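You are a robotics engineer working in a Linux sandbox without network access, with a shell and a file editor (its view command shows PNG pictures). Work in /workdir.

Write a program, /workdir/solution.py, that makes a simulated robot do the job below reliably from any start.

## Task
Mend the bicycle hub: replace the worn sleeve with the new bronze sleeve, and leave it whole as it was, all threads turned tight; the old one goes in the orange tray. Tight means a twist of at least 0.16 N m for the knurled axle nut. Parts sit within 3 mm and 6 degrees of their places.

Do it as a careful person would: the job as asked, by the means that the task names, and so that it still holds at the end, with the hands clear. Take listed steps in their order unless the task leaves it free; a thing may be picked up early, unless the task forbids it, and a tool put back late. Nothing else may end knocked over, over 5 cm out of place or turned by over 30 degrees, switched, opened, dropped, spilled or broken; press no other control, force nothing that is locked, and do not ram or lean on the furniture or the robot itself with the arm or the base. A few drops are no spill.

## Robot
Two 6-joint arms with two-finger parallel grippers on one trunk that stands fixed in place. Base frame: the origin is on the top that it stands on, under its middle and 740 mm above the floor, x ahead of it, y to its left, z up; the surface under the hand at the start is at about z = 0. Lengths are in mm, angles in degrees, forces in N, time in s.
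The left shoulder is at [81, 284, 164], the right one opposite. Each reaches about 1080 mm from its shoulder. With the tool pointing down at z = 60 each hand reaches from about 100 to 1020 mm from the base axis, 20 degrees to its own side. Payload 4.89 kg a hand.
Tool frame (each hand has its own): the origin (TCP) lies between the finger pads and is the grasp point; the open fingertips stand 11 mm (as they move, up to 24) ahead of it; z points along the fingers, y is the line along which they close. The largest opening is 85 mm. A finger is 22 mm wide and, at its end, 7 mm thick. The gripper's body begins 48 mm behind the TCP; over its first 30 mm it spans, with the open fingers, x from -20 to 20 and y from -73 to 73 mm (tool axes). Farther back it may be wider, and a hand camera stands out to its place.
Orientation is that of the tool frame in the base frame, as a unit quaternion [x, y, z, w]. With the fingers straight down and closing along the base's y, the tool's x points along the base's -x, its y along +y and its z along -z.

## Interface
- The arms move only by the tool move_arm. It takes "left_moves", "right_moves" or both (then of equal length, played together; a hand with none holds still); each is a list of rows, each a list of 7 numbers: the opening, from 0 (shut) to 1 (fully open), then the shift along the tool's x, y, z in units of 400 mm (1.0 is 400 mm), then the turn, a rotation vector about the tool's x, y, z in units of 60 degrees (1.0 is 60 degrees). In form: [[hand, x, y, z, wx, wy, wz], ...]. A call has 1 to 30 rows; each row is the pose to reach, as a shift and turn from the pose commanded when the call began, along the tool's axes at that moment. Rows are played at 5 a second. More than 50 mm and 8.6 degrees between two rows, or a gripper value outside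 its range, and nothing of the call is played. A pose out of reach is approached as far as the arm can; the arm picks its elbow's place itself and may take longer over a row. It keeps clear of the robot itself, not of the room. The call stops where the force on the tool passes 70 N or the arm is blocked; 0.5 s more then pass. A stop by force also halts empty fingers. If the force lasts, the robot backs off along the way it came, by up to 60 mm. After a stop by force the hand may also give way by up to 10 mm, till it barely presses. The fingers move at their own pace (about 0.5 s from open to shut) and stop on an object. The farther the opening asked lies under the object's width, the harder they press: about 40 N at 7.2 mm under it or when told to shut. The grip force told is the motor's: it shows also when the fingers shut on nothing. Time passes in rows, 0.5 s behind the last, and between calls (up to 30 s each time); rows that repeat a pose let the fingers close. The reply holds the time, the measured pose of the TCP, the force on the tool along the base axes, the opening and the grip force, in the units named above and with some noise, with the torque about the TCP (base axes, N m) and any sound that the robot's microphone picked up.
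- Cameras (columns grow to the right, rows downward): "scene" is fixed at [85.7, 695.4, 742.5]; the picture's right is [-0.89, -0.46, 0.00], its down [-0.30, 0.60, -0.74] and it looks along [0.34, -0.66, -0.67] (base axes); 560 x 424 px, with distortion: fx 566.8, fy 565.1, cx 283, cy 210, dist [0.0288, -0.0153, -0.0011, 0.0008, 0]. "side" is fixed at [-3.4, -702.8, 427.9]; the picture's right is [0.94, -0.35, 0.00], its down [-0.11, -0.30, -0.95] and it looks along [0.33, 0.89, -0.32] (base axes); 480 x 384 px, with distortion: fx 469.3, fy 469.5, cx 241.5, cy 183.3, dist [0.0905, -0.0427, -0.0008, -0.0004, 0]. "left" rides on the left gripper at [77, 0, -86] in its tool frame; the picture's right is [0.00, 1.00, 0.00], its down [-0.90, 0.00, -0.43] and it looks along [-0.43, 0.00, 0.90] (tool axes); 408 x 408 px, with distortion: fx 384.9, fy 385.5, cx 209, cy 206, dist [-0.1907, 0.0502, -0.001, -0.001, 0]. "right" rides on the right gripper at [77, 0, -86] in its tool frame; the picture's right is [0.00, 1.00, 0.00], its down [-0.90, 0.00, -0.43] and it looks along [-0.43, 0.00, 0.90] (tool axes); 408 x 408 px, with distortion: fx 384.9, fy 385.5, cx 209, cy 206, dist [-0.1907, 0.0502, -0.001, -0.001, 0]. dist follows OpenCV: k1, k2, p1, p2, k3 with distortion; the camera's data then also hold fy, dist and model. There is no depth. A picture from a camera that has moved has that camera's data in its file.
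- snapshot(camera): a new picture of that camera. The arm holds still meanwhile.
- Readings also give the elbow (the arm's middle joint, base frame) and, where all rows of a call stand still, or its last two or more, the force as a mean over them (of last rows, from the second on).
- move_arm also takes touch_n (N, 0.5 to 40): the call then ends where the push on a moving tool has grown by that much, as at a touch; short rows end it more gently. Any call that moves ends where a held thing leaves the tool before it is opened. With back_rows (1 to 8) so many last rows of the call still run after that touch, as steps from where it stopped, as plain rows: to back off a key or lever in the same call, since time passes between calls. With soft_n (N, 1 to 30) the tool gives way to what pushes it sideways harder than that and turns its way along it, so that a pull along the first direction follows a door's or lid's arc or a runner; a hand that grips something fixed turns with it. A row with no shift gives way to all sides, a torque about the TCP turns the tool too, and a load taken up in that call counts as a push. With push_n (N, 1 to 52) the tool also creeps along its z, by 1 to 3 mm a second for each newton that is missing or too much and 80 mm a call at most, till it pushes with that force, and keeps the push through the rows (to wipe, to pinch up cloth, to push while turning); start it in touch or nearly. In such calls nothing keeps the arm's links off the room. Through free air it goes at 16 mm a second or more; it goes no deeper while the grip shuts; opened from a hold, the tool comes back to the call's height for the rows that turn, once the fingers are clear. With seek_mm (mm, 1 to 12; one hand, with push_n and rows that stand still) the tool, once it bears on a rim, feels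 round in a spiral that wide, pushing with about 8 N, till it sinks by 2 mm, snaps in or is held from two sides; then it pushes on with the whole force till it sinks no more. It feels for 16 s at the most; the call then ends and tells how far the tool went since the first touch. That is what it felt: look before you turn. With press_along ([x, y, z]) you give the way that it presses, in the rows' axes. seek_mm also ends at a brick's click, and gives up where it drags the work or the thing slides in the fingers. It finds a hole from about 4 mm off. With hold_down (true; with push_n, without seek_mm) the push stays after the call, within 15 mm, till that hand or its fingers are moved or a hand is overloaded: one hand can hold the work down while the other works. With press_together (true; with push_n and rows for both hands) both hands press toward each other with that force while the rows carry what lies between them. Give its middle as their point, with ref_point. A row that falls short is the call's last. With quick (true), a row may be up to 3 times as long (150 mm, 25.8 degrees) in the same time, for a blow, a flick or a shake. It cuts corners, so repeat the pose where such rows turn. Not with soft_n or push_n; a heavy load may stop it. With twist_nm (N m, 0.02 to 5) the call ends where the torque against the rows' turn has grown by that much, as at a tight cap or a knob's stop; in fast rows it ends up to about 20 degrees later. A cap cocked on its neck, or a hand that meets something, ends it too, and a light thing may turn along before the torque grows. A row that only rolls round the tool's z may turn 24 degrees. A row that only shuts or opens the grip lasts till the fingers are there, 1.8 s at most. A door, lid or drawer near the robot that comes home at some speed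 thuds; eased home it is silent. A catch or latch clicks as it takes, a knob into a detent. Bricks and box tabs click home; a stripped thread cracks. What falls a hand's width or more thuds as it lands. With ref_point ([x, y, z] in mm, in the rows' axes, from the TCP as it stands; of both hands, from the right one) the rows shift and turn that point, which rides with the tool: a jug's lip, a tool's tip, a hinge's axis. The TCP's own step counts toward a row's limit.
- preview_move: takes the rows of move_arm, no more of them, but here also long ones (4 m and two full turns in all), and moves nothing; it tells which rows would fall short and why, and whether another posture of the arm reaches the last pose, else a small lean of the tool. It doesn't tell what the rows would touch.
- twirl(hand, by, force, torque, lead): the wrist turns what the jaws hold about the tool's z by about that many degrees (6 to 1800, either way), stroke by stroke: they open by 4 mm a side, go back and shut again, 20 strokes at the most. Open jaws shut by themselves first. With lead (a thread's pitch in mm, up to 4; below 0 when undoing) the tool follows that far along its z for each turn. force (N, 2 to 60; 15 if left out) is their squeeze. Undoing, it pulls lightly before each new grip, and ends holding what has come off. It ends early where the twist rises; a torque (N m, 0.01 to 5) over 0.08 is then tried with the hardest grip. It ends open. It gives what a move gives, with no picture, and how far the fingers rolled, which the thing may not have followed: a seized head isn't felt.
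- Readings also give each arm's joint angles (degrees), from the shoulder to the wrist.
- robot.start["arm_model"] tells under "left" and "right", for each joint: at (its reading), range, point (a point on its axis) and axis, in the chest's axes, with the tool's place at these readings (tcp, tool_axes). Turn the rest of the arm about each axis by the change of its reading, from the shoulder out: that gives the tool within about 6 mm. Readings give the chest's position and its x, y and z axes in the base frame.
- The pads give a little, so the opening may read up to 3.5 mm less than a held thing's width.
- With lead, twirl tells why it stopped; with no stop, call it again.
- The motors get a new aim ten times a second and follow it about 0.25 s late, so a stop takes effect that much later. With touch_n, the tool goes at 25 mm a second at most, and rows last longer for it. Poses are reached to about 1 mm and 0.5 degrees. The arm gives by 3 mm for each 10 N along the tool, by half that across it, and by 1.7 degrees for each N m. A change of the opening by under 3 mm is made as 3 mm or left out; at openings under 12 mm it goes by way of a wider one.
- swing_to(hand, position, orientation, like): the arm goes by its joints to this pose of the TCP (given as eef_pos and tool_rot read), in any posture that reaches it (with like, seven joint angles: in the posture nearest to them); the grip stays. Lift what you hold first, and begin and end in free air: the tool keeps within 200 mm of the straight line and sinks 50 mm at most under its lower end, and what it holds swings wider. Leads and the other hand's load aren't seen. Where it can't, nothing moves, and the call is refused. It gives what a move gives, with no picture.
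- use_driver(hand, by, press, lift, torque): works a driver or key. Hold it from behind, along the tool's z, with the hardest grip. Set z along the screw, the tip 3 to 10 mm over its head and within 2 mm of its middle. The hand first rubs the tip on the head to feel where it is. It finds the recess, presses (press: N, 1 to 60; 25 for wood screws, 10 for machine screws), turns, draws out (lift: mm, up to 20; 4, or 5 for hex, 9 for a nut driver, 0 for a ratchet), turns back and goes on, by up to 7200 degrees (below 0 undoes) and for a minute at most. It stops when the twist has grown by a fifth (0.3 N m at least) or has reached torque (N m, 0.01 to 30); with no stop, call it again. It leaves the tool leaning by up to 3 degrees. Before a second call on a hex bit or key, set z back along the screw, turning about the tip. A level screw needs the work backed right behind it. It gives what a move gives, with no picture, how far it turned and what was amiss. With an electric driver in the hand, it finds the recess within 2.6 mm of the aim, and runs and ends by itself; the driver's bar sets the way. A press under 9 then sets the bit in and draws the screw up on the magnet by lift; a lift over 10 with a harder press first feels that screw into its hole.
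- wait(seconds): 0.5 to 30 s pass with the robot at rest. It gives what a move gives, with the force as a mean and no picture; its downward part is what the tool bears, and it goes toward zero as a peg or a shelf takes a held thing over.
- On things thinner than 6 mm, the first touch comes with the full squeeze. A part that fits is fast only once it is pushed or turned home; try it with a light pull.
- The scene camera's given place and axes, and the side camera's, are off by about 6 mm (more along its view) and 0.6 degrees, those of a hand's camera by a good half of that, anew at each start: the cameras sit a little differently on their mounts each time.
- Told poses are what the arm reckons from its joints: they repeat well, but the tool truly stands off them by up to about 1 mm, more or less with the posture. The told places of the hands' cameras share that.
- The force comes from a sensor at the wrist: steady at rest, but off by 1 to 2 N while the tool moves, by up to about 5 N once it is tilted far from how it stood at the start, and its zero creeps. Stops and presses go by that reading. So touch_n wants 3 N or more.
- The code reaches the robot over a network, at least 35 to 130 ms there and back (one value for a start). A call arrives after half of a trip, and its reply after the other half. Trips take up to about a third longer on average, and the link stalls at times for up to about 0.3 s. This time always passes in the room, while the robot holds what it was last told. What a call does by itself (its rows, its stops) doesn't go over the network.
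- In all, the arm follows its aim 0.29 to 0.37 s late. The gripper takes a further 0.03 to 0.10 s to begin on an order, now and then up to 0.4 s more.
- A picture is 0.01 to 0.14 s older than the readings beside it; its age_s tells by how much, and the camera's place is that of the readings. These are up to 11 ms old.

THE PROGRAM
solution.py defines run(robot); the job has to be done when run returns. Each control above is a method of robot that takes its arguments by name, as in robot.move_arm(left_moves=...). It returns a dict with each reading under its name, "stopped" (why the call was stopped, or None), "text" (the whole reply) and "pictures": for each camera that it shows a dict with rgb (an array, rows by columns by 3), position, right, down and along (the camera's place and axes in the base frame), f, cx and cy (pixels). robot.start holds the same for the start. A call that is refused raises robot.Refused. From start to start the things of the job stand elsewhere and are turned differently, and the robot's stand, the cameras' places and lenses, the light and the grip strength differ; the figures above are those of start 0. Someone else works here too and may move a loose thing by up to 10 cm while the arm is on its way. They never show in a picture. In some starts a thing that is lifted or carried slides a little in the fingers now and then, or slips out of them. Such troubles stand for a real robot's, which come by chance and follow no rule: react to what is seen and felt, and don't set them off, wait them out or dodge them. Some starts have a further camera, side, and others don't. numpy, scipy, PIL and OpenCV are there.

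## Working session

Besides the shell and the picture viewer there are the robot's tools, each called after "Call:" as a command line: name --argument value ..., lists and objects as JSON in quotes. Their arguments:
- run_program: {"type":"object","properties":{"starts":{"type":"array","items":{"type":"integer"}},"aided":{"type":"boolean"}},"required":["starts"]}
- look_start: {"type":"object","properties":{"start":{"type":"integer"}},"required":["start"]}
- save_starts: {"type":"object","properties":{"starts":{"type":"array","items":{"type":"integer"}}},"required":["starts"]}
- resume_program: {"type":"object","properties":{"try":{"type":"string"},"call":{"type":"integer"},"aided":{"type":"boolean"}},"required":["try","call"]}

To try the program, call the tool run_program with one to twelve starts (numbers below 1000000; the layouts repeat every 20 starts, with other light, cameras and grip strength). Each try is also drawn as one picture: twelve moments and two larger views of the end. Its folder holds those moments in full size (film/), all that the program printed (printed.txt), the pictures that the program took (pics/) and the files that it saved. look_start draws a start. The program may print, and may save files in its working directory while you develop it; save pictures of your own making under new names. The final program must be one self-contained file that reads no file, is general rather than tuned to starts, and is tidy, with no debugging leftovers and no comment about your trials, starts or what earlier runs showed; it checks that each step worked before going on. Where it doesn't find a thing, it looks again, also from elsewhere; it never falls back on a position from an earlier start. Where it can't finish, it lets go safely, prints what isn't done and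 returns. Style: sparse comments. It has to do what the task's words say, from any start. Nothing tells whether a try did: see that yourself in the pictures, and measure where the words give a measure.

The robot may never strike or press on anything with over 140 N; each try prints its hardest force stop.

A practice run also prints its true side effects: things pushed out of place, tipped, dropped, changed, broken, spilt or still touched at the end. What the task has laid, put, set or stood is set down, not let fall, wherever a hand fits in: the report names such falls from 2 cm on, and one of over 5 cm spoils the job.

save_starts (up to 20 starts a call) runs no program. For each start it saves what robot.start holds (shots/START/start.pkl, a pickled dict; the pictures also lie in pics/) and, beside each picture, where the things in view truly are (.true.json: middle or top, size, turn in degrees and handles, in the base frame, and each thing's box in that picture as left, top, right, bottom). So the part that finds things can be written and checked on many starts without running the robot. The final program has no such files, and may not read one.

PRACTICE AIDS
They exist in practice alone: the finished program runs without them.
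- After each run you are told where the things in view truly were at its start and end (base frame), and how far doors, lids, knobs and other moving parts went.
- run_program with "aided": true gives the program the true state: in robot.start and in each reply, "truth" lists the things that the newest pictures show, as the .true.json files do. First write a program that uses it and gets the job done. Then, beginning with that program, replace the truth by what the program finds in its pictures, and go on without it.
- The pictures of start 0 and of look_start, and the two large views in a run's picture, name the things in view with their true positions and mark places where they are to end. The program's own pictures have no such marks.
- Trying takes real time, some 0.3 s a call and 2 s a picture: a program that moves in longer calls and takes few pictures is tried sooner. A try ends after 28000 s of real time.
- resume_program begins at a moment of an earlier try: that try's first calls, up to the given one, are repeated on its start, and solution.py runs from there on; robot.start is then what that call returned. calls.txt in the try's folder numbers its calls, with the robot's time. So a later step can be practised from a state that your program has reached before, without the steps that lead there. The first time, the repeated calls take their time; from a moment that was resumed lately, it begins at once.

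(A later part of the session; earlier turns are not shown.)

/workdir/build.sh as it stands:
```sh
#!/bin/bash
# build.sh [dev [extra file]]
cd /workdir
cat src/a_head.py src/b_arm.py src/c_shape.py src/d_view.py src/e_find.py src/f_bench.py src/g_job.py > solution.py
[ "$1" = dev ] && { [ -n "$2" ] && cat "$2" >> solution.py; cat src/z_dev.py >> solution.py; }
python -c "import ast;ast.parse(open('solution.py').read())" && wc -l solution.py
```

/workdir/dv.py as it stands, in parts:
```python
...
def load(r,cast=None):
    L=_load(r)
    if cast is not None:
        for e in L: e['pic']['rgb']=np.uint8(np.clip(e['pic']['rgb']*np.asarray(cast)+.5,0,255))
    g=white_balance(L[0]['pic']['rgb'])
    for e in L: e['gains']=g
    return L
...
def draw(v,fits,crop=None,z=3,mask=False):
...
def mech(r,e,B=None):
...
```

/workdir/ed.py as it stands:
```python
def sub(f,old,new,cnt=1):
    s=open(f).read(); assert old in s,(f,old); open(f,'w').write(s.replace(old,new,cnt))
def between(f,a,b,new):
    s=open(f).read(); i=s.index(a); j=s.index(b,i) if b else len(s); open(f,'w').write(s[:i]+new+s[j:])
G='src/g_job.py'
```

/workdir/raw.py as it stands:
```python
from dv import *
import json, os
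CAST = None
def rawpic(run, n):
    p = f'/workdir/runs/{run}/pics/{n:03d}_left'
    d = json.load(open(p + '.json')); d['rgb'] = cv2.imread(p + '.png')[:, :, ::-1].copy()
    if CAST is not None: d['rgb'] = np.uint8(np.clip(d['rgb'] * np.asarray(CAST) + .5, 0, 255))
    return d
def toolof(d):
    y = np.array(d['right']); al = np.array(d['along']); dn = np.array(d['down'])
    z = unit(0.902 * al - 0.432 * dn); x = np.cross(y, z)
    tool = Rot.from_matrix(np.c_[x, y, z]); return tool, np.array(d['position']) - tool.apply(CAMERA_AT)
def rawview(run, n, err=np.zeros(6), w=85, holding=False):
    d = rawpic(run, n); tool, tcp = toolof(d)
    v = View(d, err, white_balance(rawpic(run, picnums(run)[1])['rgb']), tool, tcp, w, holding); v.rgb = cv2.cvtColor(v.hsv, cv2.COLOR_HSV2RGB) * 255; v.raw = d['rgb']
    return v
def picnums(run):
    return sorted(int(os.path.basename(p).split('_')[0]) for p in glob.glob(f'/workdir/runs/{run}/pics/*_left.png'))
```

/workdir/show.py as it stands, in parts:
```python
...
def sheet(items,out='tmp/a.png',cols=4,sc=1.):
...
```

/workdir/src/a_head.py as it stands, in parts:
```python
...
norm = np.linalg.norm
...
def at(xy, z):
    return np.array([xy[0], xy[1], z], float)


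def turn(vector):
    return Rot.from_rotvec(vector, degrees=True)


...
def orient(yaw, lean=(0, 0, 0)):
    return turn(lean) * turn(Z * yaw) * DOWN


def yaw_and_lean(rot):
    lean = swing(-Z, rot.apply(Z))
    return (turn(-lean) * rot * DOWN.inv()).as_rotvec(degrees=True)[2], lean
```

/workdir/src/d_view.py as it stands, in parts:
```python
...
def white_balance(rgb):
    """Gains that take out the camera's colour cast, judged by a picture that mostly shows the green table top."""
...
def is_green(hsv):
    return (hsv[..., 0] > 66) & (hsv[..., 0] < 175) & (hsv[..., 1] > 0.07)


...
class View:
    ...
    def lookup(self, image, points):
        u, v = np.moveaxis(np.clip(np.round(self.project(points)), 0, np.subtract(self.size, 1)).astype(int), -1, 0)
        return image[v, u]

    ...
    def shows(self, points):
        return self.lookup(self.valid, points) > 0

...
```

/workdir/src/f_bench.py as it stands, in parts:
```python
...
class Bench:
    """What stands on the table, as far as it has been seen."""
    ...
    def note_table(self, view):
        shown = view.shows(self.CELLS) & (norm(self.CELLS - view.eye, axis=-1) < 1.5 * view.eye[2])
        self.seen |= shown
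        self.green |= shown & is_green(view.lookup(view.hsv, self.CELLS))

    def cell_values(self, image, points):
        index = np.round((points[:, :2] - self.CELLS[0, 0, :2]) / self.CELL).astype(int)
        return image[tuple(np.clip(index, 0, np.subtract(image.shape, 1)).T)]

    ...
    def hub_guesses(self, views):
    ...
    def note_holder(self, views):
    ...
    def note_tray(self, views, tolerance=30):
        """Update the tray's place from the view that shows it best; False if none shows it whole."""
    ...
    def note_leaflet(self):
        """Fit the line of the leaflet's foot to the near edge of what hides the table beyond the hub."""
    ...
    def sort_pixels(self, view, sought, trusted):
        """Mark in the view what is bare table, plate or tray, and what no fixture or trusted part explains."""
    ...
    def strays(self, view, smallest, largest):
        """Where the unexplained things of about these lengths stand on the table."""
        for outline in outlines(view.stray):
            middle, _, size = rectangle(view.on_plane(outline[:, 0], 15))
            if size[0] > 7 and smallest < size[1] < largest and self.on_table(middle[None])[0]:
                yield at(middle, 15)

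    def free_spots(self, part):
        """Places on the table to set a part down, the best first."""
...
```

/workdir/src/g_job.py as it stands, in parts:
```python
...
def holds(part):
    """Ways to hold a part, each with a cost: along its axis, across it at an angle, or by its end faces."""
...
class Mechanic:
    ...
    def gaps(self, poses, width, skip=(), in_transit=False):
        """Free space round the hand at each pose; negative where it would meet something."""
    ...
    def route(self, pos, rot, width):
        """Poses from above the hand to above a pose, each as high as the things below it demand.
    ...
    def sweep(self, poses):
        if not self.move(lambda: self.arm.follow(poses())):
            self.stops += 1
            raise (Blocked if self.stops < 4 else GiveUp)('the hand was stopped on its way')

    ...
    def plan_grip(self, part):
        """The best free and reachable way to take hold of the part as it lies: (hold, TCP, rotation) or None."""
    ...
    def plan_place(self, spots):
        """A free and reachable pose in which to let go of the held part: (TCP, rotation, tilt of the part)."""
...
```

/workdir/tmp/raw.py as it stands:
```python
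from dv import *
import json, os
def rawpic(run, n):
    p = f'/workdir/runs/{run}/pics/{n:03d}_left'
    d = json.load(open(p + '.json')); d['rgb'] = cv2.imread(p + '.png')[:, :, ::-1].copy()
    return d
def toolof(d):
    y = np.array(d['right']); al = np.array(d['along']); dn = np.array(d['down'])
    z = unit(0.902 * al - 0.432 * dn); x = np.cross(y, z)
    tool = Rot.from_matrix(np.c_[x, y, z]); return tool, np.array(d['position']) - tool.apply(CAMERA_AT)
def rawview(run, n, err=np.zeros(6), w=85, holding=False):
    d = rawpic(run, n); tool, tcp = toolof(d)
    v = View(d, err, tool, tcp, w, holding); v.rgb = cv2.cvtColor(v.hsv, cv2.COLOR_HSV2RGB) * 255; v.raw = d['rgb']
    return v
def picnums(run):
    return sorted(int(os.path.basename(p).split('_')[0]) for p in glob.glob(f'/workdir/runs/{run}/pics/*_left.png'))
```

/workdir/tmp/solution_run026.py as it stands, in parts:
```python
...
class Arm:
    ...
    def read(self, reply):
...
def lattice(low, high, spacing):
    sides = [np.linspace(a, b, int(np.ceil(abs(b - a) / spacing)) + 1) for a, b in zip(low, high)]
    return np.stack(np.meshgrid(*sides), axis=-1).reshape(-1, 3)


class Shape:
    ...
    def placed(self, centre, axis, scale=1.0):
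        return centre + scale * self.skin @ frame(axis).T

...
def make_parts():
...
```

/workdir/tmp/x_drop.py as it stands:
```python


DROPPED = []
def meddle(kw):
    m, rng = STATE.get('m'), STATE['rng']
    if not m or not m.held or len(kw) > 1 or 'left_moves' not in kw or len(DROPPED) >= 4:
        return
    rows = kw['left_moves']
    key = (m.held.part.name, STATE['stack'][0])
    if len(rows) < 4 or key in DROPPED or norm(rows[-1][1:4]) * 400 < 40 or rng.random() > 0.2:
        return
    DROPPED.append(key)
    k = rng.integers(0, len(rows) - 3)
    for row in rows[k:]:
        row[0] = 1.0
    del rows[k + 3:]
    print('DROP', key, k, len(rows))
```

```bash
cd /workdir && export OMP_NUM_THREADS=1 OPENBLAS_NUM_THREADS=1; python - <<'E'
exec(open('ed.py').read())
sub(G,"            self.stops += 1\n","            self.stops += bool(self.arm.stopped)\n")
E
python - <<'E'
from raw import *
def show(m,p2,r2):
    t=time.time(); way=m.route(p2+Z*30,r2,m.held.width); g=m.gaps(way,m.held.width)
    print('to',p2,round(yaw_and_lean(r2)[0]),'top',round(max(p[2] for p,_ in way)),'xmax',round(max(p[0] for p,_ in way)),'gap',g.min().round(1),'n',len(way),'cpu',round(time.time()-t,1), 'maxstep',max(norm(a[0]-b[0]) for a,b in zip(way,way[1:])).round(1))
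r='024_start111'; L=load(r); m=mech(r,L[0]); b=m.bench
nut,spr,bea,sh,worn,new=m.parts
for p in m.parts: p.centre=None; p.axis=Z
sh.centre=at(b.hub,sh.home); new.centre=at(b.hub,new.home); spr.centre=np.array([378,235,10.]); nut.centre=np.array([363,92,7.5]); 
bea.centre=np.array([187.7,194.2,6])
hold,pos,rot=m.plan_grip(bea); m.held=hold; bea.centre=None; m.arm.pos,m.arm.rot=pos,rot; m.arm.width=hold.width
p2,r2,tilt=m.plan_place(b.free_spots(bea)); show(m,p2,r2)
for r in ('020_start73','019_start53'):
    L=load(r); e=[e for e in L if e['tag'].startswith('discard/fetch/pick/gauge')][0]; m=mech(r,e); w=m.by['worn sleeve']
    m.held=holds(w)[0][1]; m.arm.pos,m.arm.rot=np.array(e['p']),orient(0); m.arm.width=33
    p2,r2,tilt=m.plan_place([at(m.bench.tray.centre,4)]); show(m,p2,r2)
v=rawview('026_start123',261); w=make_parts()[4]
pts=w.shape.placed(np.array([300,97,72.]),Z,.8); h=v.lookup(v.hsv,pts[v.shows(pts)]); print('worn',np.median(h,0).round(2).tolist(),(h[:,1]>.36).mean())
E
cat > tmp/surv2.py <<'E'
import sys; sys.path.insert(0,'.')
import raw
from raw import *
seen=pickle.load(open('tmp/allruns.pkl','rb'))
rs=sorted(r for r in seen.values() if r[:3]>='025')
casts={'none':(1,1,1),'green':(.89,1,.89),'magenta':(1,.89,1),'warm':(1,.89,.79),'cold':(.79,.89,1),'dark':(.6,.6,.6),'bright':(1.35,1.35,1.35)}
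for name in sys.argv[1:]:
  raw.CAST=casts[name]
  for r in rs if name=='none' else rs[::3]:
    ns=picnums(r)[1:]; parts=make_parts(); b=Bench(parts,[np.array([81,284,0.]),np.array([81,-284,0.])])
    vs=[rawview(r,n) for n in ns[:4]]; gs=b.hub_guesses(vs)
    if not gs: print(name,r,'NO HUB'); continue
    b.hub=gs[0]
    for v in vs: b.note_table(v)
    b.note_holder(vs); okt=b.note_tray(vs); ok=b.note_leaflet()
    new=parts[-1]
    for p in parts[:-1]: p.centre=at(b.hub,p.home)
    st=[]
    for v in vs: b.sort_pixels(v,new,parts[:-1]); st+=list(b.strays(v,16,74))
    print(name,r[4:],'hub',b.hub[:2].round(),'leaf',ok,b.leaflet and (b.leaflet.centre[:2].round(),b.leaflet.yaw,round(b.leaflet.half[1])),'tray',okt,b.tray and b.tray.centre[:2].round(),'strays',len(st),flush=True)
E
timeout 500 python tmp/surv2.py none
```

```text
to [256.9  10.5  24.1] 0 top 197 xmax 257 gap 15.8 n 38 cpu 0.9 maxstep 28.6
to [  93.7 -158.    55.1] 135 top 220 xmax 150 gap 12.3 n 31 cpu 0.7 maxstep 24.8
to [  95.3 -156.6   55.1] 135 top 220 xmax 151 gap 13.2 n 31 cpu 0.5 maxstep 24.8
worn [22.899999618530273, 0.550000011920929, 0.30000001192092896] 0.8375
none start112 hub [197.  96.] leaf True (array([503., 139.]), np.float64(-17.0), 249) tray True [232. -64.] strays 6
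none start113 hub [149.  44.] leaf True (array([510.,   2.]), np.float64(-12.0), 245) tray True [  90. -159.] strays 6
none start114 hub [247. 103.] leaf True (array([582.,  67.]), np.float64(-3.0), 221) tray True [152. -47.] strays 13
none start115 hub [254. 147.] leaf True (array([540., 200.]), np.float64(-11.0), 242) tray True [ 253. -152.] strays 6
none start116 hub [246. 148.] leaf True (array([516., 254.]), np.float64(4.0), 236) tray True [ 246. -153.] strays 8
none start117 hub [246. 146.] leaf True (array([598., 155.]), np.float64(10.0), 238) tray True [ 250. -156.] strays 7
none start118 hub [250. 146.] leaf True (array([583.,  76.]), np.float64(9.0), 237) tray True [ 250. -151.] strays 6
none start119 hub [247. 150.] leaf True (array([497., 187.]), np.float64(18.0), 253) tray True [ 248. -149.] strays 6
none start120 hub [251. 146.] leaf True (array([488.,  80.]), np.float64(15.0), 245) tray True [ 248. -156.] strays 7
none start121 hub [258. 142.] leaf True (array([568., 200.]), np.float64(9.0), 249) tray True [ 258. -156.] strays 6
none start122 hub [297.  49.] leaf True (array([650.,  13.]), np.float64(-7.0), 236) tray True [ 295. -200.] strays 19
none start123 hub [297.  94.] leaf True (array([679.,  78.]), np.float64(-4.0), 237) tray True [ 299. -206.] strays 6
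none start124 hub [251. 148.] leaf True (array([597., 153.]), np.float64(-18.0), 253) tray True [278. -84.] strays 6
none start125 hub [193.  94.] leaf True (array([535., 166.]), np.float64(20.0), 251) tray True [ 196. -208.] strays 8
none start126 hub [246. 150.] leaf True (array([504., 242.]), np.float64(-1.0), 233) tray True [329. -66.] strays 7
none start127 hub [203. 147.] leaf True (array([548., 114.]), np.float64(-10.0), 249) tray True [257. -14.] strays 5
none start128 hub [248.  97.] leaf True (array([522.,  96.]), np.float64(0.0), 221) tray True [ 248. -204.] strays 6
none start129 hub [200.  95.] leaf True (array([438.,   2.]), np.float64(8.0), 246) tray True [ 202. -204.] strays 7
none start130 hub [302.  52.] leaf True (array([603., -48.]), np.float64(-8.0), 247) tray True [ 299. -252.] strays 6
none start131 hub [246. 143.] leaf True (array([570., 221.]), np.float64(6.0), 228) tray True [ 250. -159.] strays 7
```

```bash
cd /workdir && export OMP_NUM_THREADS=1 OPENBLAS_NUM_THREADS=1; timeout 560 python tmp/surv2.py green magenta warm cold dark bright | sed 's/np.float64//; s/array//; s/start//' 
```

```text
green 112 hub [197.  96.] leaf True (([503., 139.]), (-17.0), 249) tray True [232. -64.] strays 6
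green 115 hub [254. 147.] leaf True (([540., 200.]), (-11.0), 242) tray True [ 253. -152.] strays 6
green 118 hub [250. 146.] leaf True (([583.,  76.]), (9.0), 237) tray True [ 250. -151.] strays 6
green 121 hub [258. 142.] leaf False (([621., 272.]), (14.0), 304) tray True [ 258. -156.] strays 9
green 124 hub [251. 148.] leaf True (([597., 153.]), (-18.0), 253) tray True [278. -84.] strays 6
green 127 hub [203. 147.] leaf True (([548., 114.]), (-10.0), 249) tray True [257. -14.] strays 5
green 130 hub [302.  52.] leaf True (([603., -48.]), (-8.0), 247) tray True [ 299. -252.] strays 6
magenta 112 hub [197.  96.] leaf True (([503., 139.]), (-17.0), 249) tray True [232. -64.] strays 6
magenta 115 hub [254. 147.] leaf True (([540., 200.]), (-11.0), 242) tray True [ 253. -152.] strays 6
magenta 118 hub [250. 146.] leaf True (([583.,  76.]), (9.0), 237) tray True [ 250. -151.] strays 5
magenta 121 hub [258. 142.] leaf True (([566., 200.]), (9.0), 249) tray True [ 258. -156.] strays 6
magenta 124 hub [251. 148.] leaf True (([597., 153.]), (-18.0), 253) tray True [278. -84.] strays 6
magenta 127 hub [203. 147.] leaf True (([546., 102.]), (-10.0), 237) tray True [257. -14.] strays 5
magenta 130 hub [302.  52.] leaf True (([603., -48.]), (-8.0), 247) tray True [ 299. -252.] strays 6
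warm 112 hub [197.  96.] leaf True (([503., 139.]), (-17.0), 249) tray True [232. -64.] strays 6
warm 115 hub [254. 147.] leaf True (([540., 200.]), (-11.0), 242) tray True [ 253. -152.] strays 7
warm 118 hub [250. 146.] leaf True (([583.,  76.]), (9.0), 237) tray True [ 250. -151.] strays 6
warm 121 hub [258. 142.] leaf True (([566., 200.]), (9.0), 249) tray True [ 258. -156.] strays 6
warm 124 hub [251. 148.] leaf True (([597., 153.]), (-18.0), 253) tray True [278. -84.] strays 6
warm 127 hub [203. 147.] leaf True (([546., 102.]), (-10.0), 237) tray True [257. -14.] strays 5
warm 130 hub [302.  52.] leaf True (([603., -48.]), (-8.0), 247) tray True [ 299. -252.] strays 6
cold 112 hub [197.  96.] leaf True (([503., 139.]), (-17.0), 249) tray True [232. -64.] strays 6
cold 115 hub [254. 147.] leaf True (([540., 200.]), (-11.0), 242) tray True [ 253. -152.] strays 6
cold 118 hub [250. 146.] leaf True (([583.,  76.]), (9.0), 237) tray True [ 248. -153.] strays 6
cold 121 hub [258. 142.] leaf False (([587.,  79.]), (-2.0), 379) tray True [ 258. -156.] strays 9
cold 124 hub [251. 148.] leaf True (([597., 153.]), (-18.0), 253) tray True [278. -84.] strays 6
cold 127 hub [203. 147.] leaf True (([548., 114.]), (-10.0), 249) tray True [257. -14.] strays 5
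cold 130 hub [302.  52.] leaf True (([603., -48.]), (-8.0), 247) tray True [ 299. -252.] strays 6
dark 112 hub [197.  96.] leaf True (([503., 139.]), (-17.0), 249) tray True [231. -64.] strays 6
dark 115 hub [254. 147.] leaf True (([540., 200.]), (-11.0), 242) tray True [ 253. -152.] strays 6
dark 118 hub [250. 146.] leaf True (([583.,  76.]), (9.0), 237) tray True [ 249. -152.] strays 5
dark 121 hub [258. 142.] leaf False (([621., 272.]), (14.0), 304) tray True [ 258. -156.] strays 9
dark 124 hub [251. 148.] leaf True (([597., 153.]), (-18.0), 253) tray True [278. -84.] strays 6
dark 127 hub [203. 147.] leaf True (([548., 114.]), (-10.0), 249) tray True [256. -13.] strays 5
dark 130 hub [302.  52.] leaf True (([603., -48.]), (-8.0), 247) tray True [ 299. -251.] strays 6
bright 112 hub [197.  95.] leaf True (([506., 142.]), (-17.0), 254) tray True [233. -64.] strays 16
bright 115 hub [254. 147.] leaf True (([540., 200.]), (-11.0), 242) tray True [ 253. -152.] strays 6
bright 118 hub [250. 146.] leaf True (([583.,  76.]), (9.0), 237) tray True [ 248. -153.] strays 6
bright 121 hub [258. 142.] leaf True (([566., 200.]), (9.0), 249) tray True [ 259. -157.] strays 16
bright 124 hub [251. 148.] leaf True (([597., 153.]), (-18.0), 253) tray True [278. -84.] strays 6
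bright 127 hub [203. 147.] leaf True (([548., 113.]), (-10.0), 247) tray True [257. -13.] strays 17
bright 130 hub [302.  52.] leaf True (([603., -48.]), (-8.0), 247) tray True [ 299. -252.] strays 9
```

```bash
cd /workdir && export OMP_NUM_THREADS=1 OPENBLAS_NUM_THREADS=1; rm -f tmp/a.png; python - <<'E'
import raw
from raw import *
items=[]
for cast in ((.89,1,.89),):
    raw.CAST=cast
    r='025_start121'; ns=picnums(r)[1:]; parts=make_parts(); b=Bench(parts,[np.array([81,284,0.]),np.array([81,-284,0.])])
    vs=[rawview(r,n) for n in ns[:4]]; b.hub=np.array([258,142,0.])
    for v in vs: b.note_table(v)
    b.note_holder(vs); b.note_tray(vs); print(b.note_leaflet())
    for v in vs[:3]:
        im=draw(v,[],z=1); items.append((im,'')); 
    im=np.uint8(np.dstack([b.seen*90,b.green*160+b.seen*90,b.seen*90])); items.append((cv2.resize(im,None,fx=1.14,fy=1.14,interpolation=cv2.INTER_NEAREST),'map'))
    for v in vs[:3]: items.append((np.uint8(np.dstack([is_green(v.hsv)*255]*3)),'green'))
sheet(items,cols=4)
E
```

```text
False
```

View /workdir/tmp/a.png

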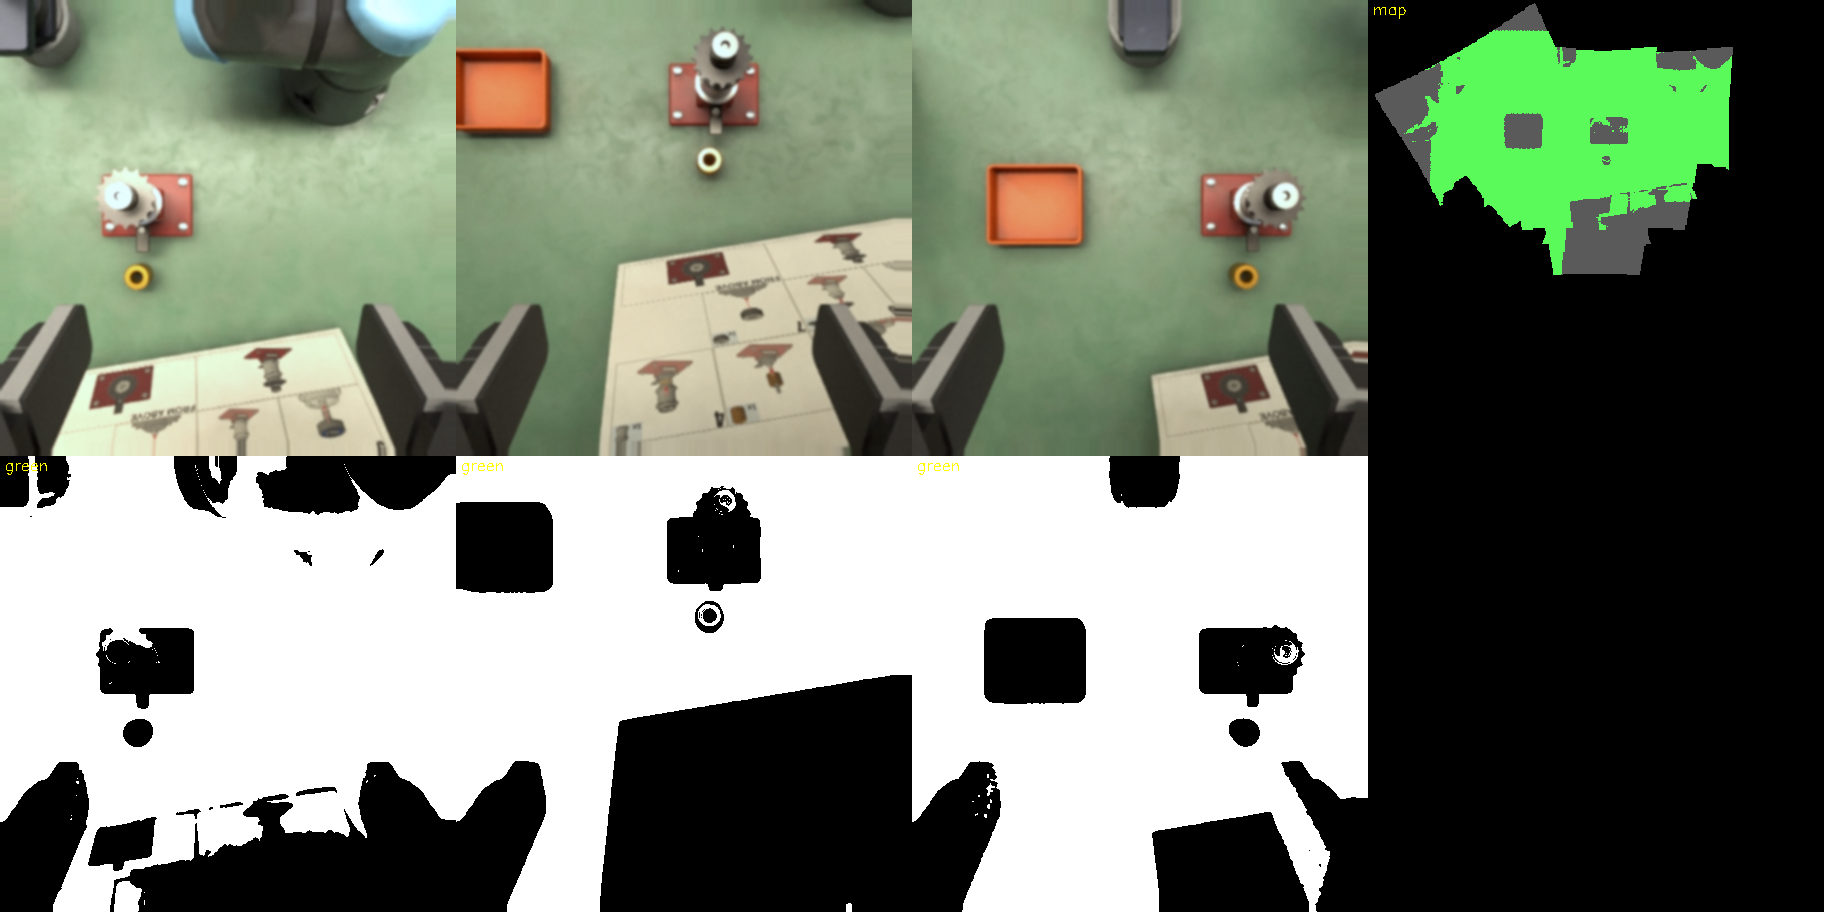

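```bash
cd /workdir && export OMP_NUM_THREADS=1 OPENBLAS_NUM_THREADS=1; cat > tmp/clip.py <<'E'
import sys; sys.path.insert(0,'.')
from raw import *
seen=pickle.load(open('tmp/allruns.pkl','rb'))
M=[]
for r in seen.values():
    ns=picnums(r)[1:12]; mx=np.max([cv2.blur(rawpic(r,n)['rgb'],(3,3)).reshape(-1,3).max(0) for n in ns],0); M.append(mx)
    if r[-3:] in('123','121'): print(r,mx,white_balance(rawpic(r,ns[0])['rgb']).round(2).tolist())
print(np.percentile(M,[0,10,50,100],axis=0))
# leaflet fit on every recorded start, with the share of green cells found just behind the foot
res=[]
for r in sorted(seen.values()):
    if r[:3]<'015': continue
    ns=picnums(r)[1:]; parts=make_parts(); b=Bench(parts,[np.array([81,284,0.]),np.array([81,-284,0.])])
    vs=[rawview(r,n) for n in ns[:4]]
    t,p=toolof(rawpic(r,ns[9])); b.hub=at(p,0)
    for v in vs: b.note_table(v)
    b.note_holder(vs); okt=b.note_tray(vs); ok=b.note_leaflet()
    if not ok or not okt: print('FAIL',r,ok,okt,b.hub); continue
    c,y,h=b.leaflet; pts=c*[1,1,0]+turn(Z*y).apply(lattice((-80,-150,0),(-45,150,0),4))
    s=b.cell_values(b.seen,pts); res.append((round(b.cell_values(b.green,pts)[s].mean(),2),r,round(h[1])))
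print(len(res),sorted(res)[::-1][:8], max(x[2] for x in res))
E
timeout 560 python tmp/clip.py | sed 's/np.float64//g'
```

```text
026_start123 [255 255 242] [1.0700000524520874, 1.0, 1.1799999475479126]
025_start121 [255 255 255] [1.0, 1.100000023841858, 1.1399999856948853]
[[216.  213.  209. ]
 [252.  250.8 247. ]
 [255.  255.  255. ]
 [255.  255.  255. ]]
FAIL 016_start22 False True [  1.4 280.2   0. ]
FAIL 016_start26 False True [139.4   8.    0. ]
FAIL 017_start39 False True [113.1  25.3   0. ]
FAIL 017_start46 False True [140.6   6.4   0. ]
FAIL 018_start102 False True [ 17.1 268.    0. ]
FAIL 018_start103 False True [-35.3 307.6   0. ]
FAIL 018_start106 False True [140.7   7.1   0. ]
FAIL 019_start59 False True [361.5  25.1   0. ]
FAIL 019_start62 False True [-53.3 328.1   0. ]
FAIL 019_start63 False True [-40.2 307.7   0. ]
FAIL 020_start66 False True [138.7  -6.    0. ]
78 [((0.08), '017_start32', 258), ((0.02), '016_start31', 238), ((0.01), '023_start19', 254), ((0.0), '026_start131', 228), ((0.0), '026_start130', 247), ((0.0), '026_start129', 246), ((0.0), '026_start128', 221), ((0.0), '026_start127', 249)] 259
```

```bash
cd /workdir && export OMP_NUM_THREADS=1 OPENBLAS_NUM_THREADS=1; timeout 500 python - <<'E'
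from raw import *
for r in '016_start22 016_start26 017_start39 017_start46 018_start102 018_start103 018_start106 019_start59 019_start62 019_start63 020_start66'.split():
    ns=picnums(r)[1:]; b=Bench(make_parts(),[np.array([81,284,0.]),np.array([81,-284,0.])])
    vs=[rawview(r,n) for n in ns[:4]]; b.hub=b.hub_guesses(vs)[0]
    for v in vs: b.note_table(v)
    b.note_holder(vs); print(r[4:],b.note_tray(vs),b.note_leaflet(),round(b.leaflet.half[1]),end='; ')
E
echo; awk 'length>120{print FILENAME": "FNR}' src/[a-g]*.py; ./build.sh dev tmp/x_drop.py
```

```text
start22 True True 243; start26 True True 229; start39 True True 251; start46 True True 225; start102 True True 236; start103 True True 229; start106 True True 227; start59 True True 251; start62 True True 235; start63 True True 229; start66 True True 231; 
1803 solution.py
```

Call:
run_program --starts '[123,131,113,53,121,108,47,129,127,119]' --aided true

```text
start 123: the program ran to its end; ended at 1012 s after 601 calls; force stops 0; side effects: coaster bearing on the floor; picture: runs/032_start123/film.png
truly, at the start (base frame, mm): bronze sleeve middle [462.0, -5.0, 18.0], turned -7.0 degrees; hub shell middle [300.0, 97.0, 76.0], turned -90.0 degrees; sprocket middle [300.0, 97.0, 129.0], turned -90.0 degrees; knurled axle nut middle [300.0, 97.0, 147.0], turned -90.0 degrees; orange tray top [300.0, -203.0, 4.0], turned -90.0 degrees; hub leaflet middle [684.0, 77.0, 133.0], turned -95.0 degrees; orange tray middle [300.0, -203.0, 15.0], turned -90.0 degrees
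truly, at the end (base frame, mm): bronze sleeve middle [462.0, -5.0, 18.0], turned -7.0 degrees; hub shell middle [300.0, 97.0, 76.0], turned -90.0 degrees; sprocket middle [433.0, 152.0, 10.0], turned -90.0 degrees; knurled axle nut middle [183.0, 105.0, 8.0], turned -146.0 degrees; orange tray top [300.0, -203.0, 4.0], turned -90.0 degrees; orange tray middle [300.0, -203.0, 15.0], turned -90.0 degrees; puncture kit middle [220.0, -930.0, 8.0], turned -6.0 degrees
DROP ('axle nut', 'take_off') 0 3
the axle nut slipped out of the fingers; trying again
DROP ('bearing', 'take_off') 1 4
the bearing slipped out of the fingers; trying again
Stopped: the bearing was not found. Not done: take off the bearing; take off the hub shell; put the worn sleeve in the tray; fit the bronze sleeve; fit the hub 
calls 601 t 1012 cpu 182 pics 93

start 131: the program ran to its end; ended at 1189 s after 696 calls; force stops 0; side effects: none; picture: runs/032_start131/film.png
truly, at the start (base frame, mm): bronze sleeve middle [195.0, 47.0, 18.0], turned 2.0 degrees; hub shell middle [250.0, 147.0, 76.0], turned -90.0 degrees; sprocket middle [250.0, 147.0, 129.0], turned -90.0 degrees; knurled axle nut middle [250.0, 147.0, 147.0], turned -90.0 degrees; orange tray top [250.0, -153.0, 4.0], turned -90.0 degrees; hub leaflet middle [575.0, 234.0, 133.0], turned -84.0 degrees; orange tray middle [250.0, -153.0, 15.0], turned -90.0 degrees
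truly, at the end (base frame, mm): bronze sleeve middle [250.0, 146.0, 72.0], turned 10.0 degrees; hub shell middle [250.0, 147.0, 76.0], turned -90.0 degrees; sprocket middle [250.0, 148.0, 129.0], turned -90.0 degrees; knurled axle nut middle [250.0, 147.0, 147.0], turned 126.0 degrees; worn sleeve middle [251.0, -153.0, 22.0], turned -90.0 degrees; orange tray top [250.0, -153.0, 4.0], turned -90.0 degrees; orange tray middle [250.0, -153.0, 15.0], turned -90.0 degrees; puncture kit middle [170.0, -880.0, 8.0], turned -6.0 degrees
DROP ('axle nut', 'take_off') 4 7
the axle nut slipped out of the fingers; trying again
DROP ('bronze sleeve', 'slide_on') 3 6
the bronze sleeve slipped out of the fingers; trying again
the bearing slipped out of the fingers; trying again
DROP ('bearing', 'slide_on') 6 9
the bearing slipped out of the fingers; trying again
DROP ('sprocket', 'slide_on') 0 3
the sprocket slipped out of the fingers; trying again
The hub is mended and the worn sleeve is in the tray.
calls 696 t 1189 cpu 102 pics 96

start 113: the program ran to its end; ended at 727 s after 376 calls; force stops 0; side effects: coaster sleeve old was dropped, not set down; picture: runs/032_start113/film.png
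truly, at the start (base frame, mm): bronze sleeve middle [266.0, 89.0, 18.0], turned 124.0 degrees; hub shell middle [150.0, 47.0, 76.0], turned -90.0 degrees; sprocket middle [150.0, 47.0, 129.0], turned -90.0 degrees; knurled axle nut middle [150.0, 47.0, 147.0], turned -90.0 degrees; orange tray top [90.0, -154.0, 4.0], turned -104.0 degrees; hub leaflet middle [511.0, -18.0, 133.0], turned -102.0 degrees
truly, at the end (base frame, mm): ball ring middle [150.0, 47.0, 47.0], turned -90.0 degrees; bronze sleeve middle [266.0, 89.0, 18.0], turned 124.0 degrees; hub shell middle [344.0, 38.0, 34.0], turned -90.0 degrees; sealed bearing middle [233.0, -89.0, 6.0], turned -90.0 degrees; sprocket middle [233.0, 183.0, 10.0], turned -90.0 degrees; knurled axle nut middle [265.0, -9.0, 8.0], turned -133.0 degrees; worn sleeve middle [81.0, 9.0, 17.0], turned -97.0 degrees; orange tray top [90.0, -154.0, 4.0], turned -104.0 degrees; orange tray middle [90.0, -154.0, 15.0], turned -104.0 degrees; puncture kit middle [70.0, -980.0, 8.0], turned -6.0 degrees; valve box middle [200.0, -980.0, 8.0], turned 5.0 degrees; hub leaflet middle [511.0, -18.0, 133.0], turned -102.0 degrees
DROP ('hub shell', 'take_off') 1 4
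the hub shell slipped out of the fingers; trying again
DROP ('worn sleeve', 'discard') 8 11
the worn sleeve slipped out of the fingers; trying again
Stopped: the worn sleeve could not be picked up. Not done: put the worn sleeve in the tray; fit the bronze sleeve; fit the hub shell; fit the bearing; fit the s
calls 376 t 726 cpu 194 pics 58

start 53: the program ran to its end; ended at 749 s after 451 calls; force stops 0; side effects: none; picture: runs/032_start53/film.png
truly, at the start (base frame, mm): bronze sleeve middle [266.0, 89.0, 18.0], turned 124.0 degrees; hub shell middle [150.0, 47.0, 76.0], turned -90.0 degrees; sprocket middle [150.0, 47.0, 129.0], turned -90.0 degrees; knurled axle nut middle [150.0, 47.0, 147.0], turned -90.0 degrees; orange tray top [90.0, -154.0, 4.0], turned -104.0 degrees; hub leaflet middle [511.0, -18.0, 133.0], turned -102.0 degrees
truly, at the end (base frame, mm): bronze sleeve middle [150.0, 47.0, 72.0], turned 121.0 degrees; hub shell middle [150.0, 46.0, 76.0], turned -90.0 degrees; sprocket middle [150.0, 46.0, 129.0], turned -90.0 degrees; knurled axle nut middle [150.0, 47.0, 147.0], turned 74.0 degrees; worn sleeve middle [93.0, -152.0, 22.0], turned 42.0 degrees; orange tray top [90.0, -154.0, 4.0], turned -104.0 degrees; orange tray middle [90.0, -154.0, 15.0], turned -104.0 degrees; puncture kit middle [70.0, -980.0, 8.0], turned -6.0 degrees; valve box middle [200.0, -980.0, 8.0], turned 5.0 degrees
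DROP ('hub shell', 'take_off') 2 5
the hub shell slipped out of the fingers; trying again
DROP ('worn sleeve', 'discard') 2 5
the worn sleeve slipped out of the fingers; trying again
DROP ('bearing', 'slide_on') 0 3
the bearing slipped out of the fingers; trying again
DROP ('axle nut', 'screw_on') 7 10
the axle nut slipped out of the fingers; trying again
The hub is mended and the worn sleeve is in the tray.
calls 451 t 749 cpu 62 pics 66

start 121: the program ran to its end; ended at 916 s after 547 calls; force stops 0; side effects: none; picture: runs/032_start121/film.png
truly, at the start (base frame, mm): bronze sleeve middle [350.0, 138.0, 18.0], turned -20.0 degrees; hub shell middle [250.0, 147.0, 76.0], turned -90.0 degrees; sprocket middle [250.0, 147.0, 129.0], turned -90.0 degrees; knurled axle nut middle [250.0, 147.0, 147.0], turned -90.0 degrees; orange tray top [250.0, -153.0, 4.0], turned -90.0 degrees; hub leaflet middle [557.0, 232.0, 133.0], turned -81.0 degrees
truly, at the end (base frame, mm): bronze sleeve middle [251.0, 147.0, 72.0], turned 163.0 degrees; hub shell middle [249.0, 147.0, 76.0], turned -30.0 degrees; sprocket middle [250.0, 146.0, 129.0], turned -90.0 degrees; knurled axle nut middle [250.0, 147.0, 147.0], turned 76.0 degrees; worn sleeve middle [252.0, -154.0, 22.0], turned -90.0 degrees; orange tray top [250.0, -153.0, 4.0], turned -90.0 degrees; orange tray middle [250.0, -153.0, 15.0], turned -90.0 degrees; puncture kit middle [170.0, -880.0, 8.0], turned -6.0 degrees
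DROP ('bronze sleeve', 'slide_on') 0 3
the bronze sleeve slipped out of the fingers; trying again
the bronze sleeve slipped out of the fingers; trying again
DROP ('hub shell', 'slide_on') 0 3
the hub shell slipped out of the fingers; trying again
the hub shell slipped out of the fingers; trying again
DROP ('bearing', 'slide_on') 2 5
the bearing slipped out of the fingers; trying again
The hub is mended and the worn sleeve is in the tray.
calls 547 t 916 cpu 98 pics 80

start 108: the program ran to its end; ended at 847 s after 555 calls; force stops 0; side effects: none; picture: runs/032_start108/film.png
truly, at the start (base frame, mm): bronze sleeve middle [217.0, 204.0, 18.0], turned -118.0 degrees; hub shell middle [250.0, 97.0, 76.0], turned -90.0 degrees; sprocket middle [250.0, 97.0, 129.0], turned -90.0 degrees; knurled axle nut middle [250.0, 97.0, 147.0], turned -90.0 degrees; hub leaflet middle [528.0, 96.0, 133.0], turned -90.0 degrees; orange tray middle [250.0, -203.0, 15.0], turned -90.0 degrees
truly, at the end (base frame, mm): bronze sleeve middle [250.0, 97.0, 72.0], turned -121.0 degrees; hub shell middle [250.0, 97.0, 76.0], turned 9.0 degrees; sprocket middle [249.0, 97.0, 129.0], turned -91.0 degrees; knurled axle nut middle [250.0, 97.0, 147.0], turned -45.0 degrees; worn sleeve middle [252.0, -205.0, 22.0], turned -92.0 degrees; orange tray top [250.0, -204.0, 4.0], turned -90.0 degrees; orange tray middle [250.0, -204.0, 15.0], turned -90.0 degrees; puncture kit middle [170.0, -930.0, 8.0], turned -6.0 degrees
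DROP ('axle nut', 'take_off') 5 8
the axle nut slipped out of the fingers; trying again
DROP ('worn sleeve', 'discard') 0 3
the worn sleeve slipped out of the fingers; trying again
DROP ('bronze sleeve', 'slide_on') 0 3
the bronze sleeve slipped out of the fingers; trying again
the hub shell slipped out of the fingers; trying again
The hub is mended and the worn sleeve is in the tray.
calls 555 t 847 cpu 76 pics 77

start 47: the program ran to its end; ended at 995 s after 624 calls; force stops 0; side effects: coaster nut was dropped, not set down; coaster sleeve old was dropped, not set down; coaster sprocket was dropped, not set down; picture: runs/032_start47/film.png
truly, at the start (base frame, mm): bronze sleeve middle [120.0, 153.0, 18.0], turned -67.0 degrees; hub shell middle [200.0, 147.0, 76.0], turned -90.0 degrees; sprocket middle [200.0, 147.0, 129.0], turned -90.0 degrees; knurled axle nut middle [200.0, 147.0, 147.0], turned -90.0 degrees; orange tray top [253.0, -14.0, 4.0], turned 71.0 degrees; hub leaflet middle [542.0, 86.0, 133.0], turned -100.0 degrees; orange tray middle [253.0, -14.0, 15.0], turned 71.0 degrees
truly, at the end (base frame, mm): bronze sleeve middle [200.0, 148.0, 72.0], turned -89.0 degrees; hub shell middle [200.0, 147.0, 76.0], turned -90.0 degrees; sprocket middle [201.0, 147.0, 129.0], turned 60.0 degrees; knurled axle nut middle [200.0, 147.0, 147.0], turned -24.0 degrees; worn sleeve middle [256.0, -35.0, 22.0], turned 87.0 degrees; orange tray top [254.0, -35.0, 4.0], turned 71.0 degrees; orange tray middle [254.0, -35.0, 15.0], turned 71.0 degrees; hub leaflet middle [542.0, 86.0, 133.0], turned -100.0 degrees; puncture kit middle [120.0, -880.0, 8.0], turned -6.0 degrees; brown mailer left inner wall middle [170.0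, -1008.0, 2.0], turned to 0.0 degrees (shut 90.0, open 0.0); valve box middle [250.0, -880.0, 8.0], turned 5.0 degrees
truly, parts that move: brown mailer left inner wall turns from 90 (shut) to 0 (open) degrees: 0 at the start, 0 to 0 on the way, 0 at the end
DROP ('axle nut', 'take_off') 3 6
the axle nut slipped out of the fingers; trying again
DROP ('sprocket', 'take_off') 3 6
the sprocket slipped out of the fingers; trying again
DROP ('worn sleeve', 'discard') 5 8
the worn sleeve slipped out of the fingers; trying again
DROP ('hub shell', 'slide_on') 0 3
the hub shell slipped out of the fingers; trying again
the bearing slipped out of the fingers; trying again
the sprocket slipped out of the fingers; trying again
The hub is mended and the worn sleeve is in the tray.
calls 624 t 995 cpu 111 pics 91

start 129: the program ran to its end; ended at 798 s after 489 calls; force stops 0; side effects: none; picture: runs/032_start129/film.png
truly, at the start (base frame, mm): bronze sleeve middle [215.0, -25.0, 18.0], turned 99.0 degrees; hub shell middle [200.0, 97.0, 76.0], turned -90.0 degrees; sprocket middle [200.0, 97.0, 129.0], turned -90.0 degrees; knurled axle nut middle [200.0, 97.0, 147.0], turned -90.0 degrees; orange tray top [200.0, -203.0, 4.0], turned -90.0 degrees; hub leaflet middle [437.0, 25.0, 133.0], turned -83.0 degrees
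truly, at the end (base frame, mm): bronze sleeve middle [201.0, 97.0, 72.0], turned 70.0 degrees; hub shell middle [200.0, 97.0, 76.0], turned -90.0 degrees; sprocket middle [200.0, 97.0, 129.0], turned -90.0 degrees; knurled axle nut middle [200.0, 97.0, 147.0], turned 63.0 degrees; worn sleeve middle [202.0, -203.0, 22.0], turned 51.0 degrees; orange tray top [200.0, -203.0, 4.0], turned -90.0 degrees; orange tray middle [200.0, -203.0, 15.0], turned -90.0 degrees; hub leaflet middle [437.0, 25.0, 133.0], turned -83.0 degrees; puncture kit middle [120.0, -930.0, 8.0], turned -6.0 degrees; valve box middle [250.0, -930.0, 8.0], turned 5.0 degrees
DROP ('worn sleeve', 'discard') 4 7
the worn sleeve slipped out of the fingers; trying again
DROP ('bronze sleeve', 'slide_on') 0 3
the bronze sleeve slipped out of the fingers; trying again
DROP ('sprocket', 'slide_on') 1 4
the sprocket slipped out of the fingers; trying again
The hub is mended and the worn sleeve is in the tray.
calls 489 t 798 cpu 89 pics 71

start 127: the program ran to its end; ended at 871 s after 553 calls; force stops 1, the hardest at 70 N; side effects: none; picture: runs/032_start127/film.png
truly, at the start (base frame, mm): bronze sleeve middle [120.0, 153.0, 18.0], turned -67.0 degrees; hub shell middle [200.0, 147.0, 76.0], turned -90.0 degrees; sprocket middle [200.0, 147.0, 129.0], turned -90.0 degrees; knurled axle nut middle [200.0, 147.0, 147.0], turned -90.0 degrees; orange tray top [253.0, -14.0, 4.0], turned 71.0 degrees; hub leaflet middle [542.0, 86.0, 133.0], turned -100.0 degrees; orange tray middle [253.0, -14.0, 15.0], turned 71.0 degrees
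truly, at the end (base frame, mm): bronze sleeve middle [199.0, 147.0, 72.0], turned -90.0 degrees; hub shell middle [200.0, 147.0, 76.0], turned -90.0 degrees; sprocket middle [200.0, 147.0, 129.0], turned -91.0 degrees; knurled axle nut middle [200.0, 147.0, 147.0], turned 106.0 degrees; worn sleeve middle [256.0, -15.0, 22.0], turned -90.0 degrees; orange tray top [253.0, -14.0, 4.0], turned 71.0 degrees; orange tray middle [253.0, -14.0, 15.0], turned 71.0 degrees; hub leaflet middle [542.0, 86.0, 133.0], turned -100.0 degrees; puncture kit middle [120.0, -880.0, 8.0], turned -6.0 degrees; brown mailer left inner wall middle [170.0, -1008.0, 2.0], turned to 0.0 degrees (shut 90.0, open 0.0); valve box middle [250.0, -880.0, 8.0], turned 5.0 degrees
truly, parts that move: brown mailer left inner wall turns from 90 (shut) to 0 (open) degrees: 0 at the start, 0 to 0 on the way, 0 at the end
DROP ('worn sleeve', 'discard') 2 5
the worn sleeve slipped out of the fingers; trying again
DROP ('bronze sleeve', 'slide_on') 1 4
the bronze sleeve slipped out of the fingers; trying again
DROP ('sprocket', 'slide_on') 3 6
the sprocket slipped out of the fingers; trying again
DROP ('axle nut', 'screw_on') 2 5
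the axle nut slipped out of the fingers; trying again
The hub is mended and the worn sleeve is in the tray.
calls 553 t 871 cpu 73 pics 80

start 119: the program ran to its end; ended at 761 s after 463 calls; force stops 0; side effects: none; picture: runs/032_start119/film.png
truly, at the start (base frame, mm): bronze sleeve middle [96.0, 21.0, 18.0], turned -170.0 degrees; hub shell middle [250.0, 147.0, 76.0], turned -90.0 degrees; sealed bearing middle [250.0, 147.0, 113.0], turned -90.0 degrees; sprocket middle [250.0, 147.0, 129.0], turned -90.0 degrees; knurled axle nut middle [250.0, 147.0, 147.0], turned -90.0 degrees; orange tray top [250.0, -153.0, 4.0], turned -90.0 degrees; hub leaflet middle [492.0, 209.0, 133.0], turned -72.0 degrees
truly, at the end (base frame, mm): bronze sleeve middle [249.0, 146.0, 72.0], turned 2.0 degrees; hub shell middle [250.0, 147.0, 76.0], turned -90.0 degrees; sealed bearing middle [249.0, 147.0, 113.0], turned -90.0 degrees; sprocket middle [250.0, 147.0, 129.0], turned -88.0 degrees; knurled axle nut middle [250.0, 147.0, 147.0], turned 62.0 degrees; worn sleeve middle [252.0, -152.0, 22.0], turned -90.0 degrees; orange tray top [250.0, -153.0, 4.0], turned -90.0 degrees; orange tray middle [250.0, -153.0, 15.0], turned -90.0 degrees; puncture kit middle [170.0, -880.0, 8.0], turned -6.0 degrees
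DROP ('sprocket', 'take_off') 5 8
the sprocket slipped out of the fingers; trying again
the sprocket slipped out of the fingers; trying again
DROP ('bronze sleeve', 'slide_on') 0 3
the bronze sleeve slipped out of the fingers; trying again
DROP ('hub shell', 'slide_on') 0 3
the hub shell slipped out of the fingers; trying again
The hub is mended and the worn sleeve is in the tray.
calls 463 t 761 cpu 81 pics 67
```

```bash
cd /workdir; grep -n -i "force\b\|70 N" runs/032_start127/log.txt | grep -v touch_n | cut -c1-250 | head -5; n=$(grep -n "^ *#.*\(force\|passed\)" runs/032_start127/log.txt | grep -v touch_n | head -1 | cut -d: -f1); sed -n "$((n-22)),$((n+6))p" runs/032_start127/log.txt | cut -c1-210 | sed 's/^ *//'; echo ------; grep -n "DROP\|< plan_grip\|< plan_place\|< plan_drag\|< locate" runs/032_start113/log.txt | tail -16 | cut -c1-200| sed 's/: */:/'
```

```text
660:    #360 t566 l n1  p[313.1 282.1  28.5] R(-0 [ 0.  0. -0.]) q6 1 w32.5 F[-0.8 -0.6 -0.4] T0.01 stopped in row 1 (left hand): the force on the tool passed i 
> resting_poses [<bearing None [0.0, 0.0, 1.0]>, [view, view], [313.9 281.8  15. ], 30, 1.20]
< resting_poses = [S(318 q0.93 [313.1 282.6   6. ] [0.0, 0.0, 1.0]), S(109 q0.40 [313.6 287.9  15.5] [0.21, 0.98, 0.0]), S(100 q0.37 [314.2 277.   15.5] [-0.32, 0.95, 0.0]), S(104 q0.39 [308.1 288.   15.
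> resting_poses [<axle nut [313.1 203.    7.5] [0.0, 0.0, 1.0]>, [view, view], [313.1 282.6   6. ], 8, 1.20]
< resting_poses = [S(181 q0.64 [314.5 280.6   7.5] [0.0, 0.0, -1.0]), S(136 q0.77 [312.3 282.3   7.5] [0.0, 0.0, 1.0]), S(88 q0.46 [311.4 285.3  13.4] [0.01, -1.0, 0.0]), S(86 q0.47 [315.9 286.6  13.4] [
> resting_poses [<sprocket [360.9 107.   10. ] [0.0, 0.0, 1.0]>, [view, view], [313.1 282.6   6. ], 8, 1.20]
< resting_poses = [] cpu 0.1 
> resting_poses [<worn sleeve [255.  -14.8  22. ] [0.0, 0.0, 1.0]>, [view, view], [313.1 282.6   6. ], 8, 1.20]
< resting_poses = [] cpu 0.3 
< identify = S(318 q0.93 [313.1 282.6   6. ] [0.0, 0.0, 1.0]) cpu 1.9 
< inspect = True cpu 2.2 ['<bearing [313.1 282.6   6. ] [0.0, 0.0, 1.0]>']
< locate = None cpu 2.3 ['<bearing [313.1 282.6   6. ] [0.0, 0.0, 1.0]>']
> plan_grip [<bearing [313.1 282.6   6. ] [0.0, 0.0, 1.0]>]
< plan_grip = [H(bearing w31.0 off[ 0.   0.  22.5] ax[-0.0, -0.0, -1.0] a0), [313.1 282.6  28.5], R(0 [ 0. -0.  0.])] cpu 0.2 
#355 t558 l n1  p[307.  273.5 120.2] R(50 [-0. -0.  0.]) q6 53 w84.7 F[-0.2 -1.1 -0.6] T0.0  
#356 t560 l n7  p[312.6 282.  120.3] R(-0 [ 0.  0. -0.]) q6 1 w46.7 F[ 0.  -0.3 -0.4] T-0.02  
#357 t562 l n5 {'touch_n': 10} p[312.7 281.9  74.1] R(-0 [ 0. -0.  0.]) q6 1 w46.7 F[-0.2 -1.1 -0.4] T0.02  
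> confirm [<bearing [313.1 282.6   6. ] [0.0, 0.0, 1.0]>]
#358 PIC 52
truth bearing [312.0, 282.0, 6.0] tilt 0 [0.0, 12.0]
S(313 q0.93 [313.1 282.6   6. ] [0.0, 0.0, 1.0])
< confirm = [313.1 282.6   6. ] cpu 0.4 
#359 t566 l n9 {'touch_n': 8} p[313.1 282.1  28.5] R(-0 [ 0.  0. -0.]) q6 1 w46.7 F[-0.3 -0.5  0.3] T0.0  
#360 t566 l n1  p[313.1 282.1  28.5] R(-0 [ 0.  0. -0.]) q6 1 w32.5 F[-0.8 -0.6 -0.4] T0.01 stopped in row 1 (left hand): the force on the tool passed i 
> gauge []
#361 PIC 53
truth bearing [312.0, 282.0, 6.0] tilt 0 [0.0, 12.0]
S(272 q0.82 [312.1 282.2   7.5] [0.0, -0.0, 1.0])
< gauge = None cpu 0.2 H(bearing w32.5 off[ 0.1  0.  22.5] ax[-0.0, -0.0, -1.0] a0)
< pick = None cpu 3.3 
------
586:< plan_drag = None cpu 1.9 
629:< locate = None cpu 6.3 ['<worn sleeve [80.3  8.9 16.6] [-0.99, 0.12, 0.0]>']
631:< plan_grip = None cpu 8.7 
634:< plan_drag = None cpu 2.1 
677:< locate = None cpu 5.5 ['<worn sleeve [82.1  8.6 16.6] [-0.99, 0.12, 0.0]>']
679:< plan_grip = None cpu 7.8 
682:< plan_drag = None cpu 2.0 
725:< locate = None cpu 7.2 ['<worn sleeve [82.3  8.7 16.6] [-0.99, 0.12, 0.0]>']
727:< plan_grip = None cpu 9.9 
730:< plan_drag = None cpu 1.8 
773:< locate = None cpu 5.3 ['<worn sleeve [82.   8.9 16.6] [-0.99, 0.12, 0.0]>']
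775:< plan_grip = None cpu 6.8 
778:< plan_drag = None cpu 1.7 
821:< locate = None cpu 5.5 ['<worn sleeve [82.2  8.7 16.6] [-0.99, 0.12, 0.0]>']
823:< plan_grip = None cpu 6.7 
826:< plan_drag = None cpu 1.6 
```

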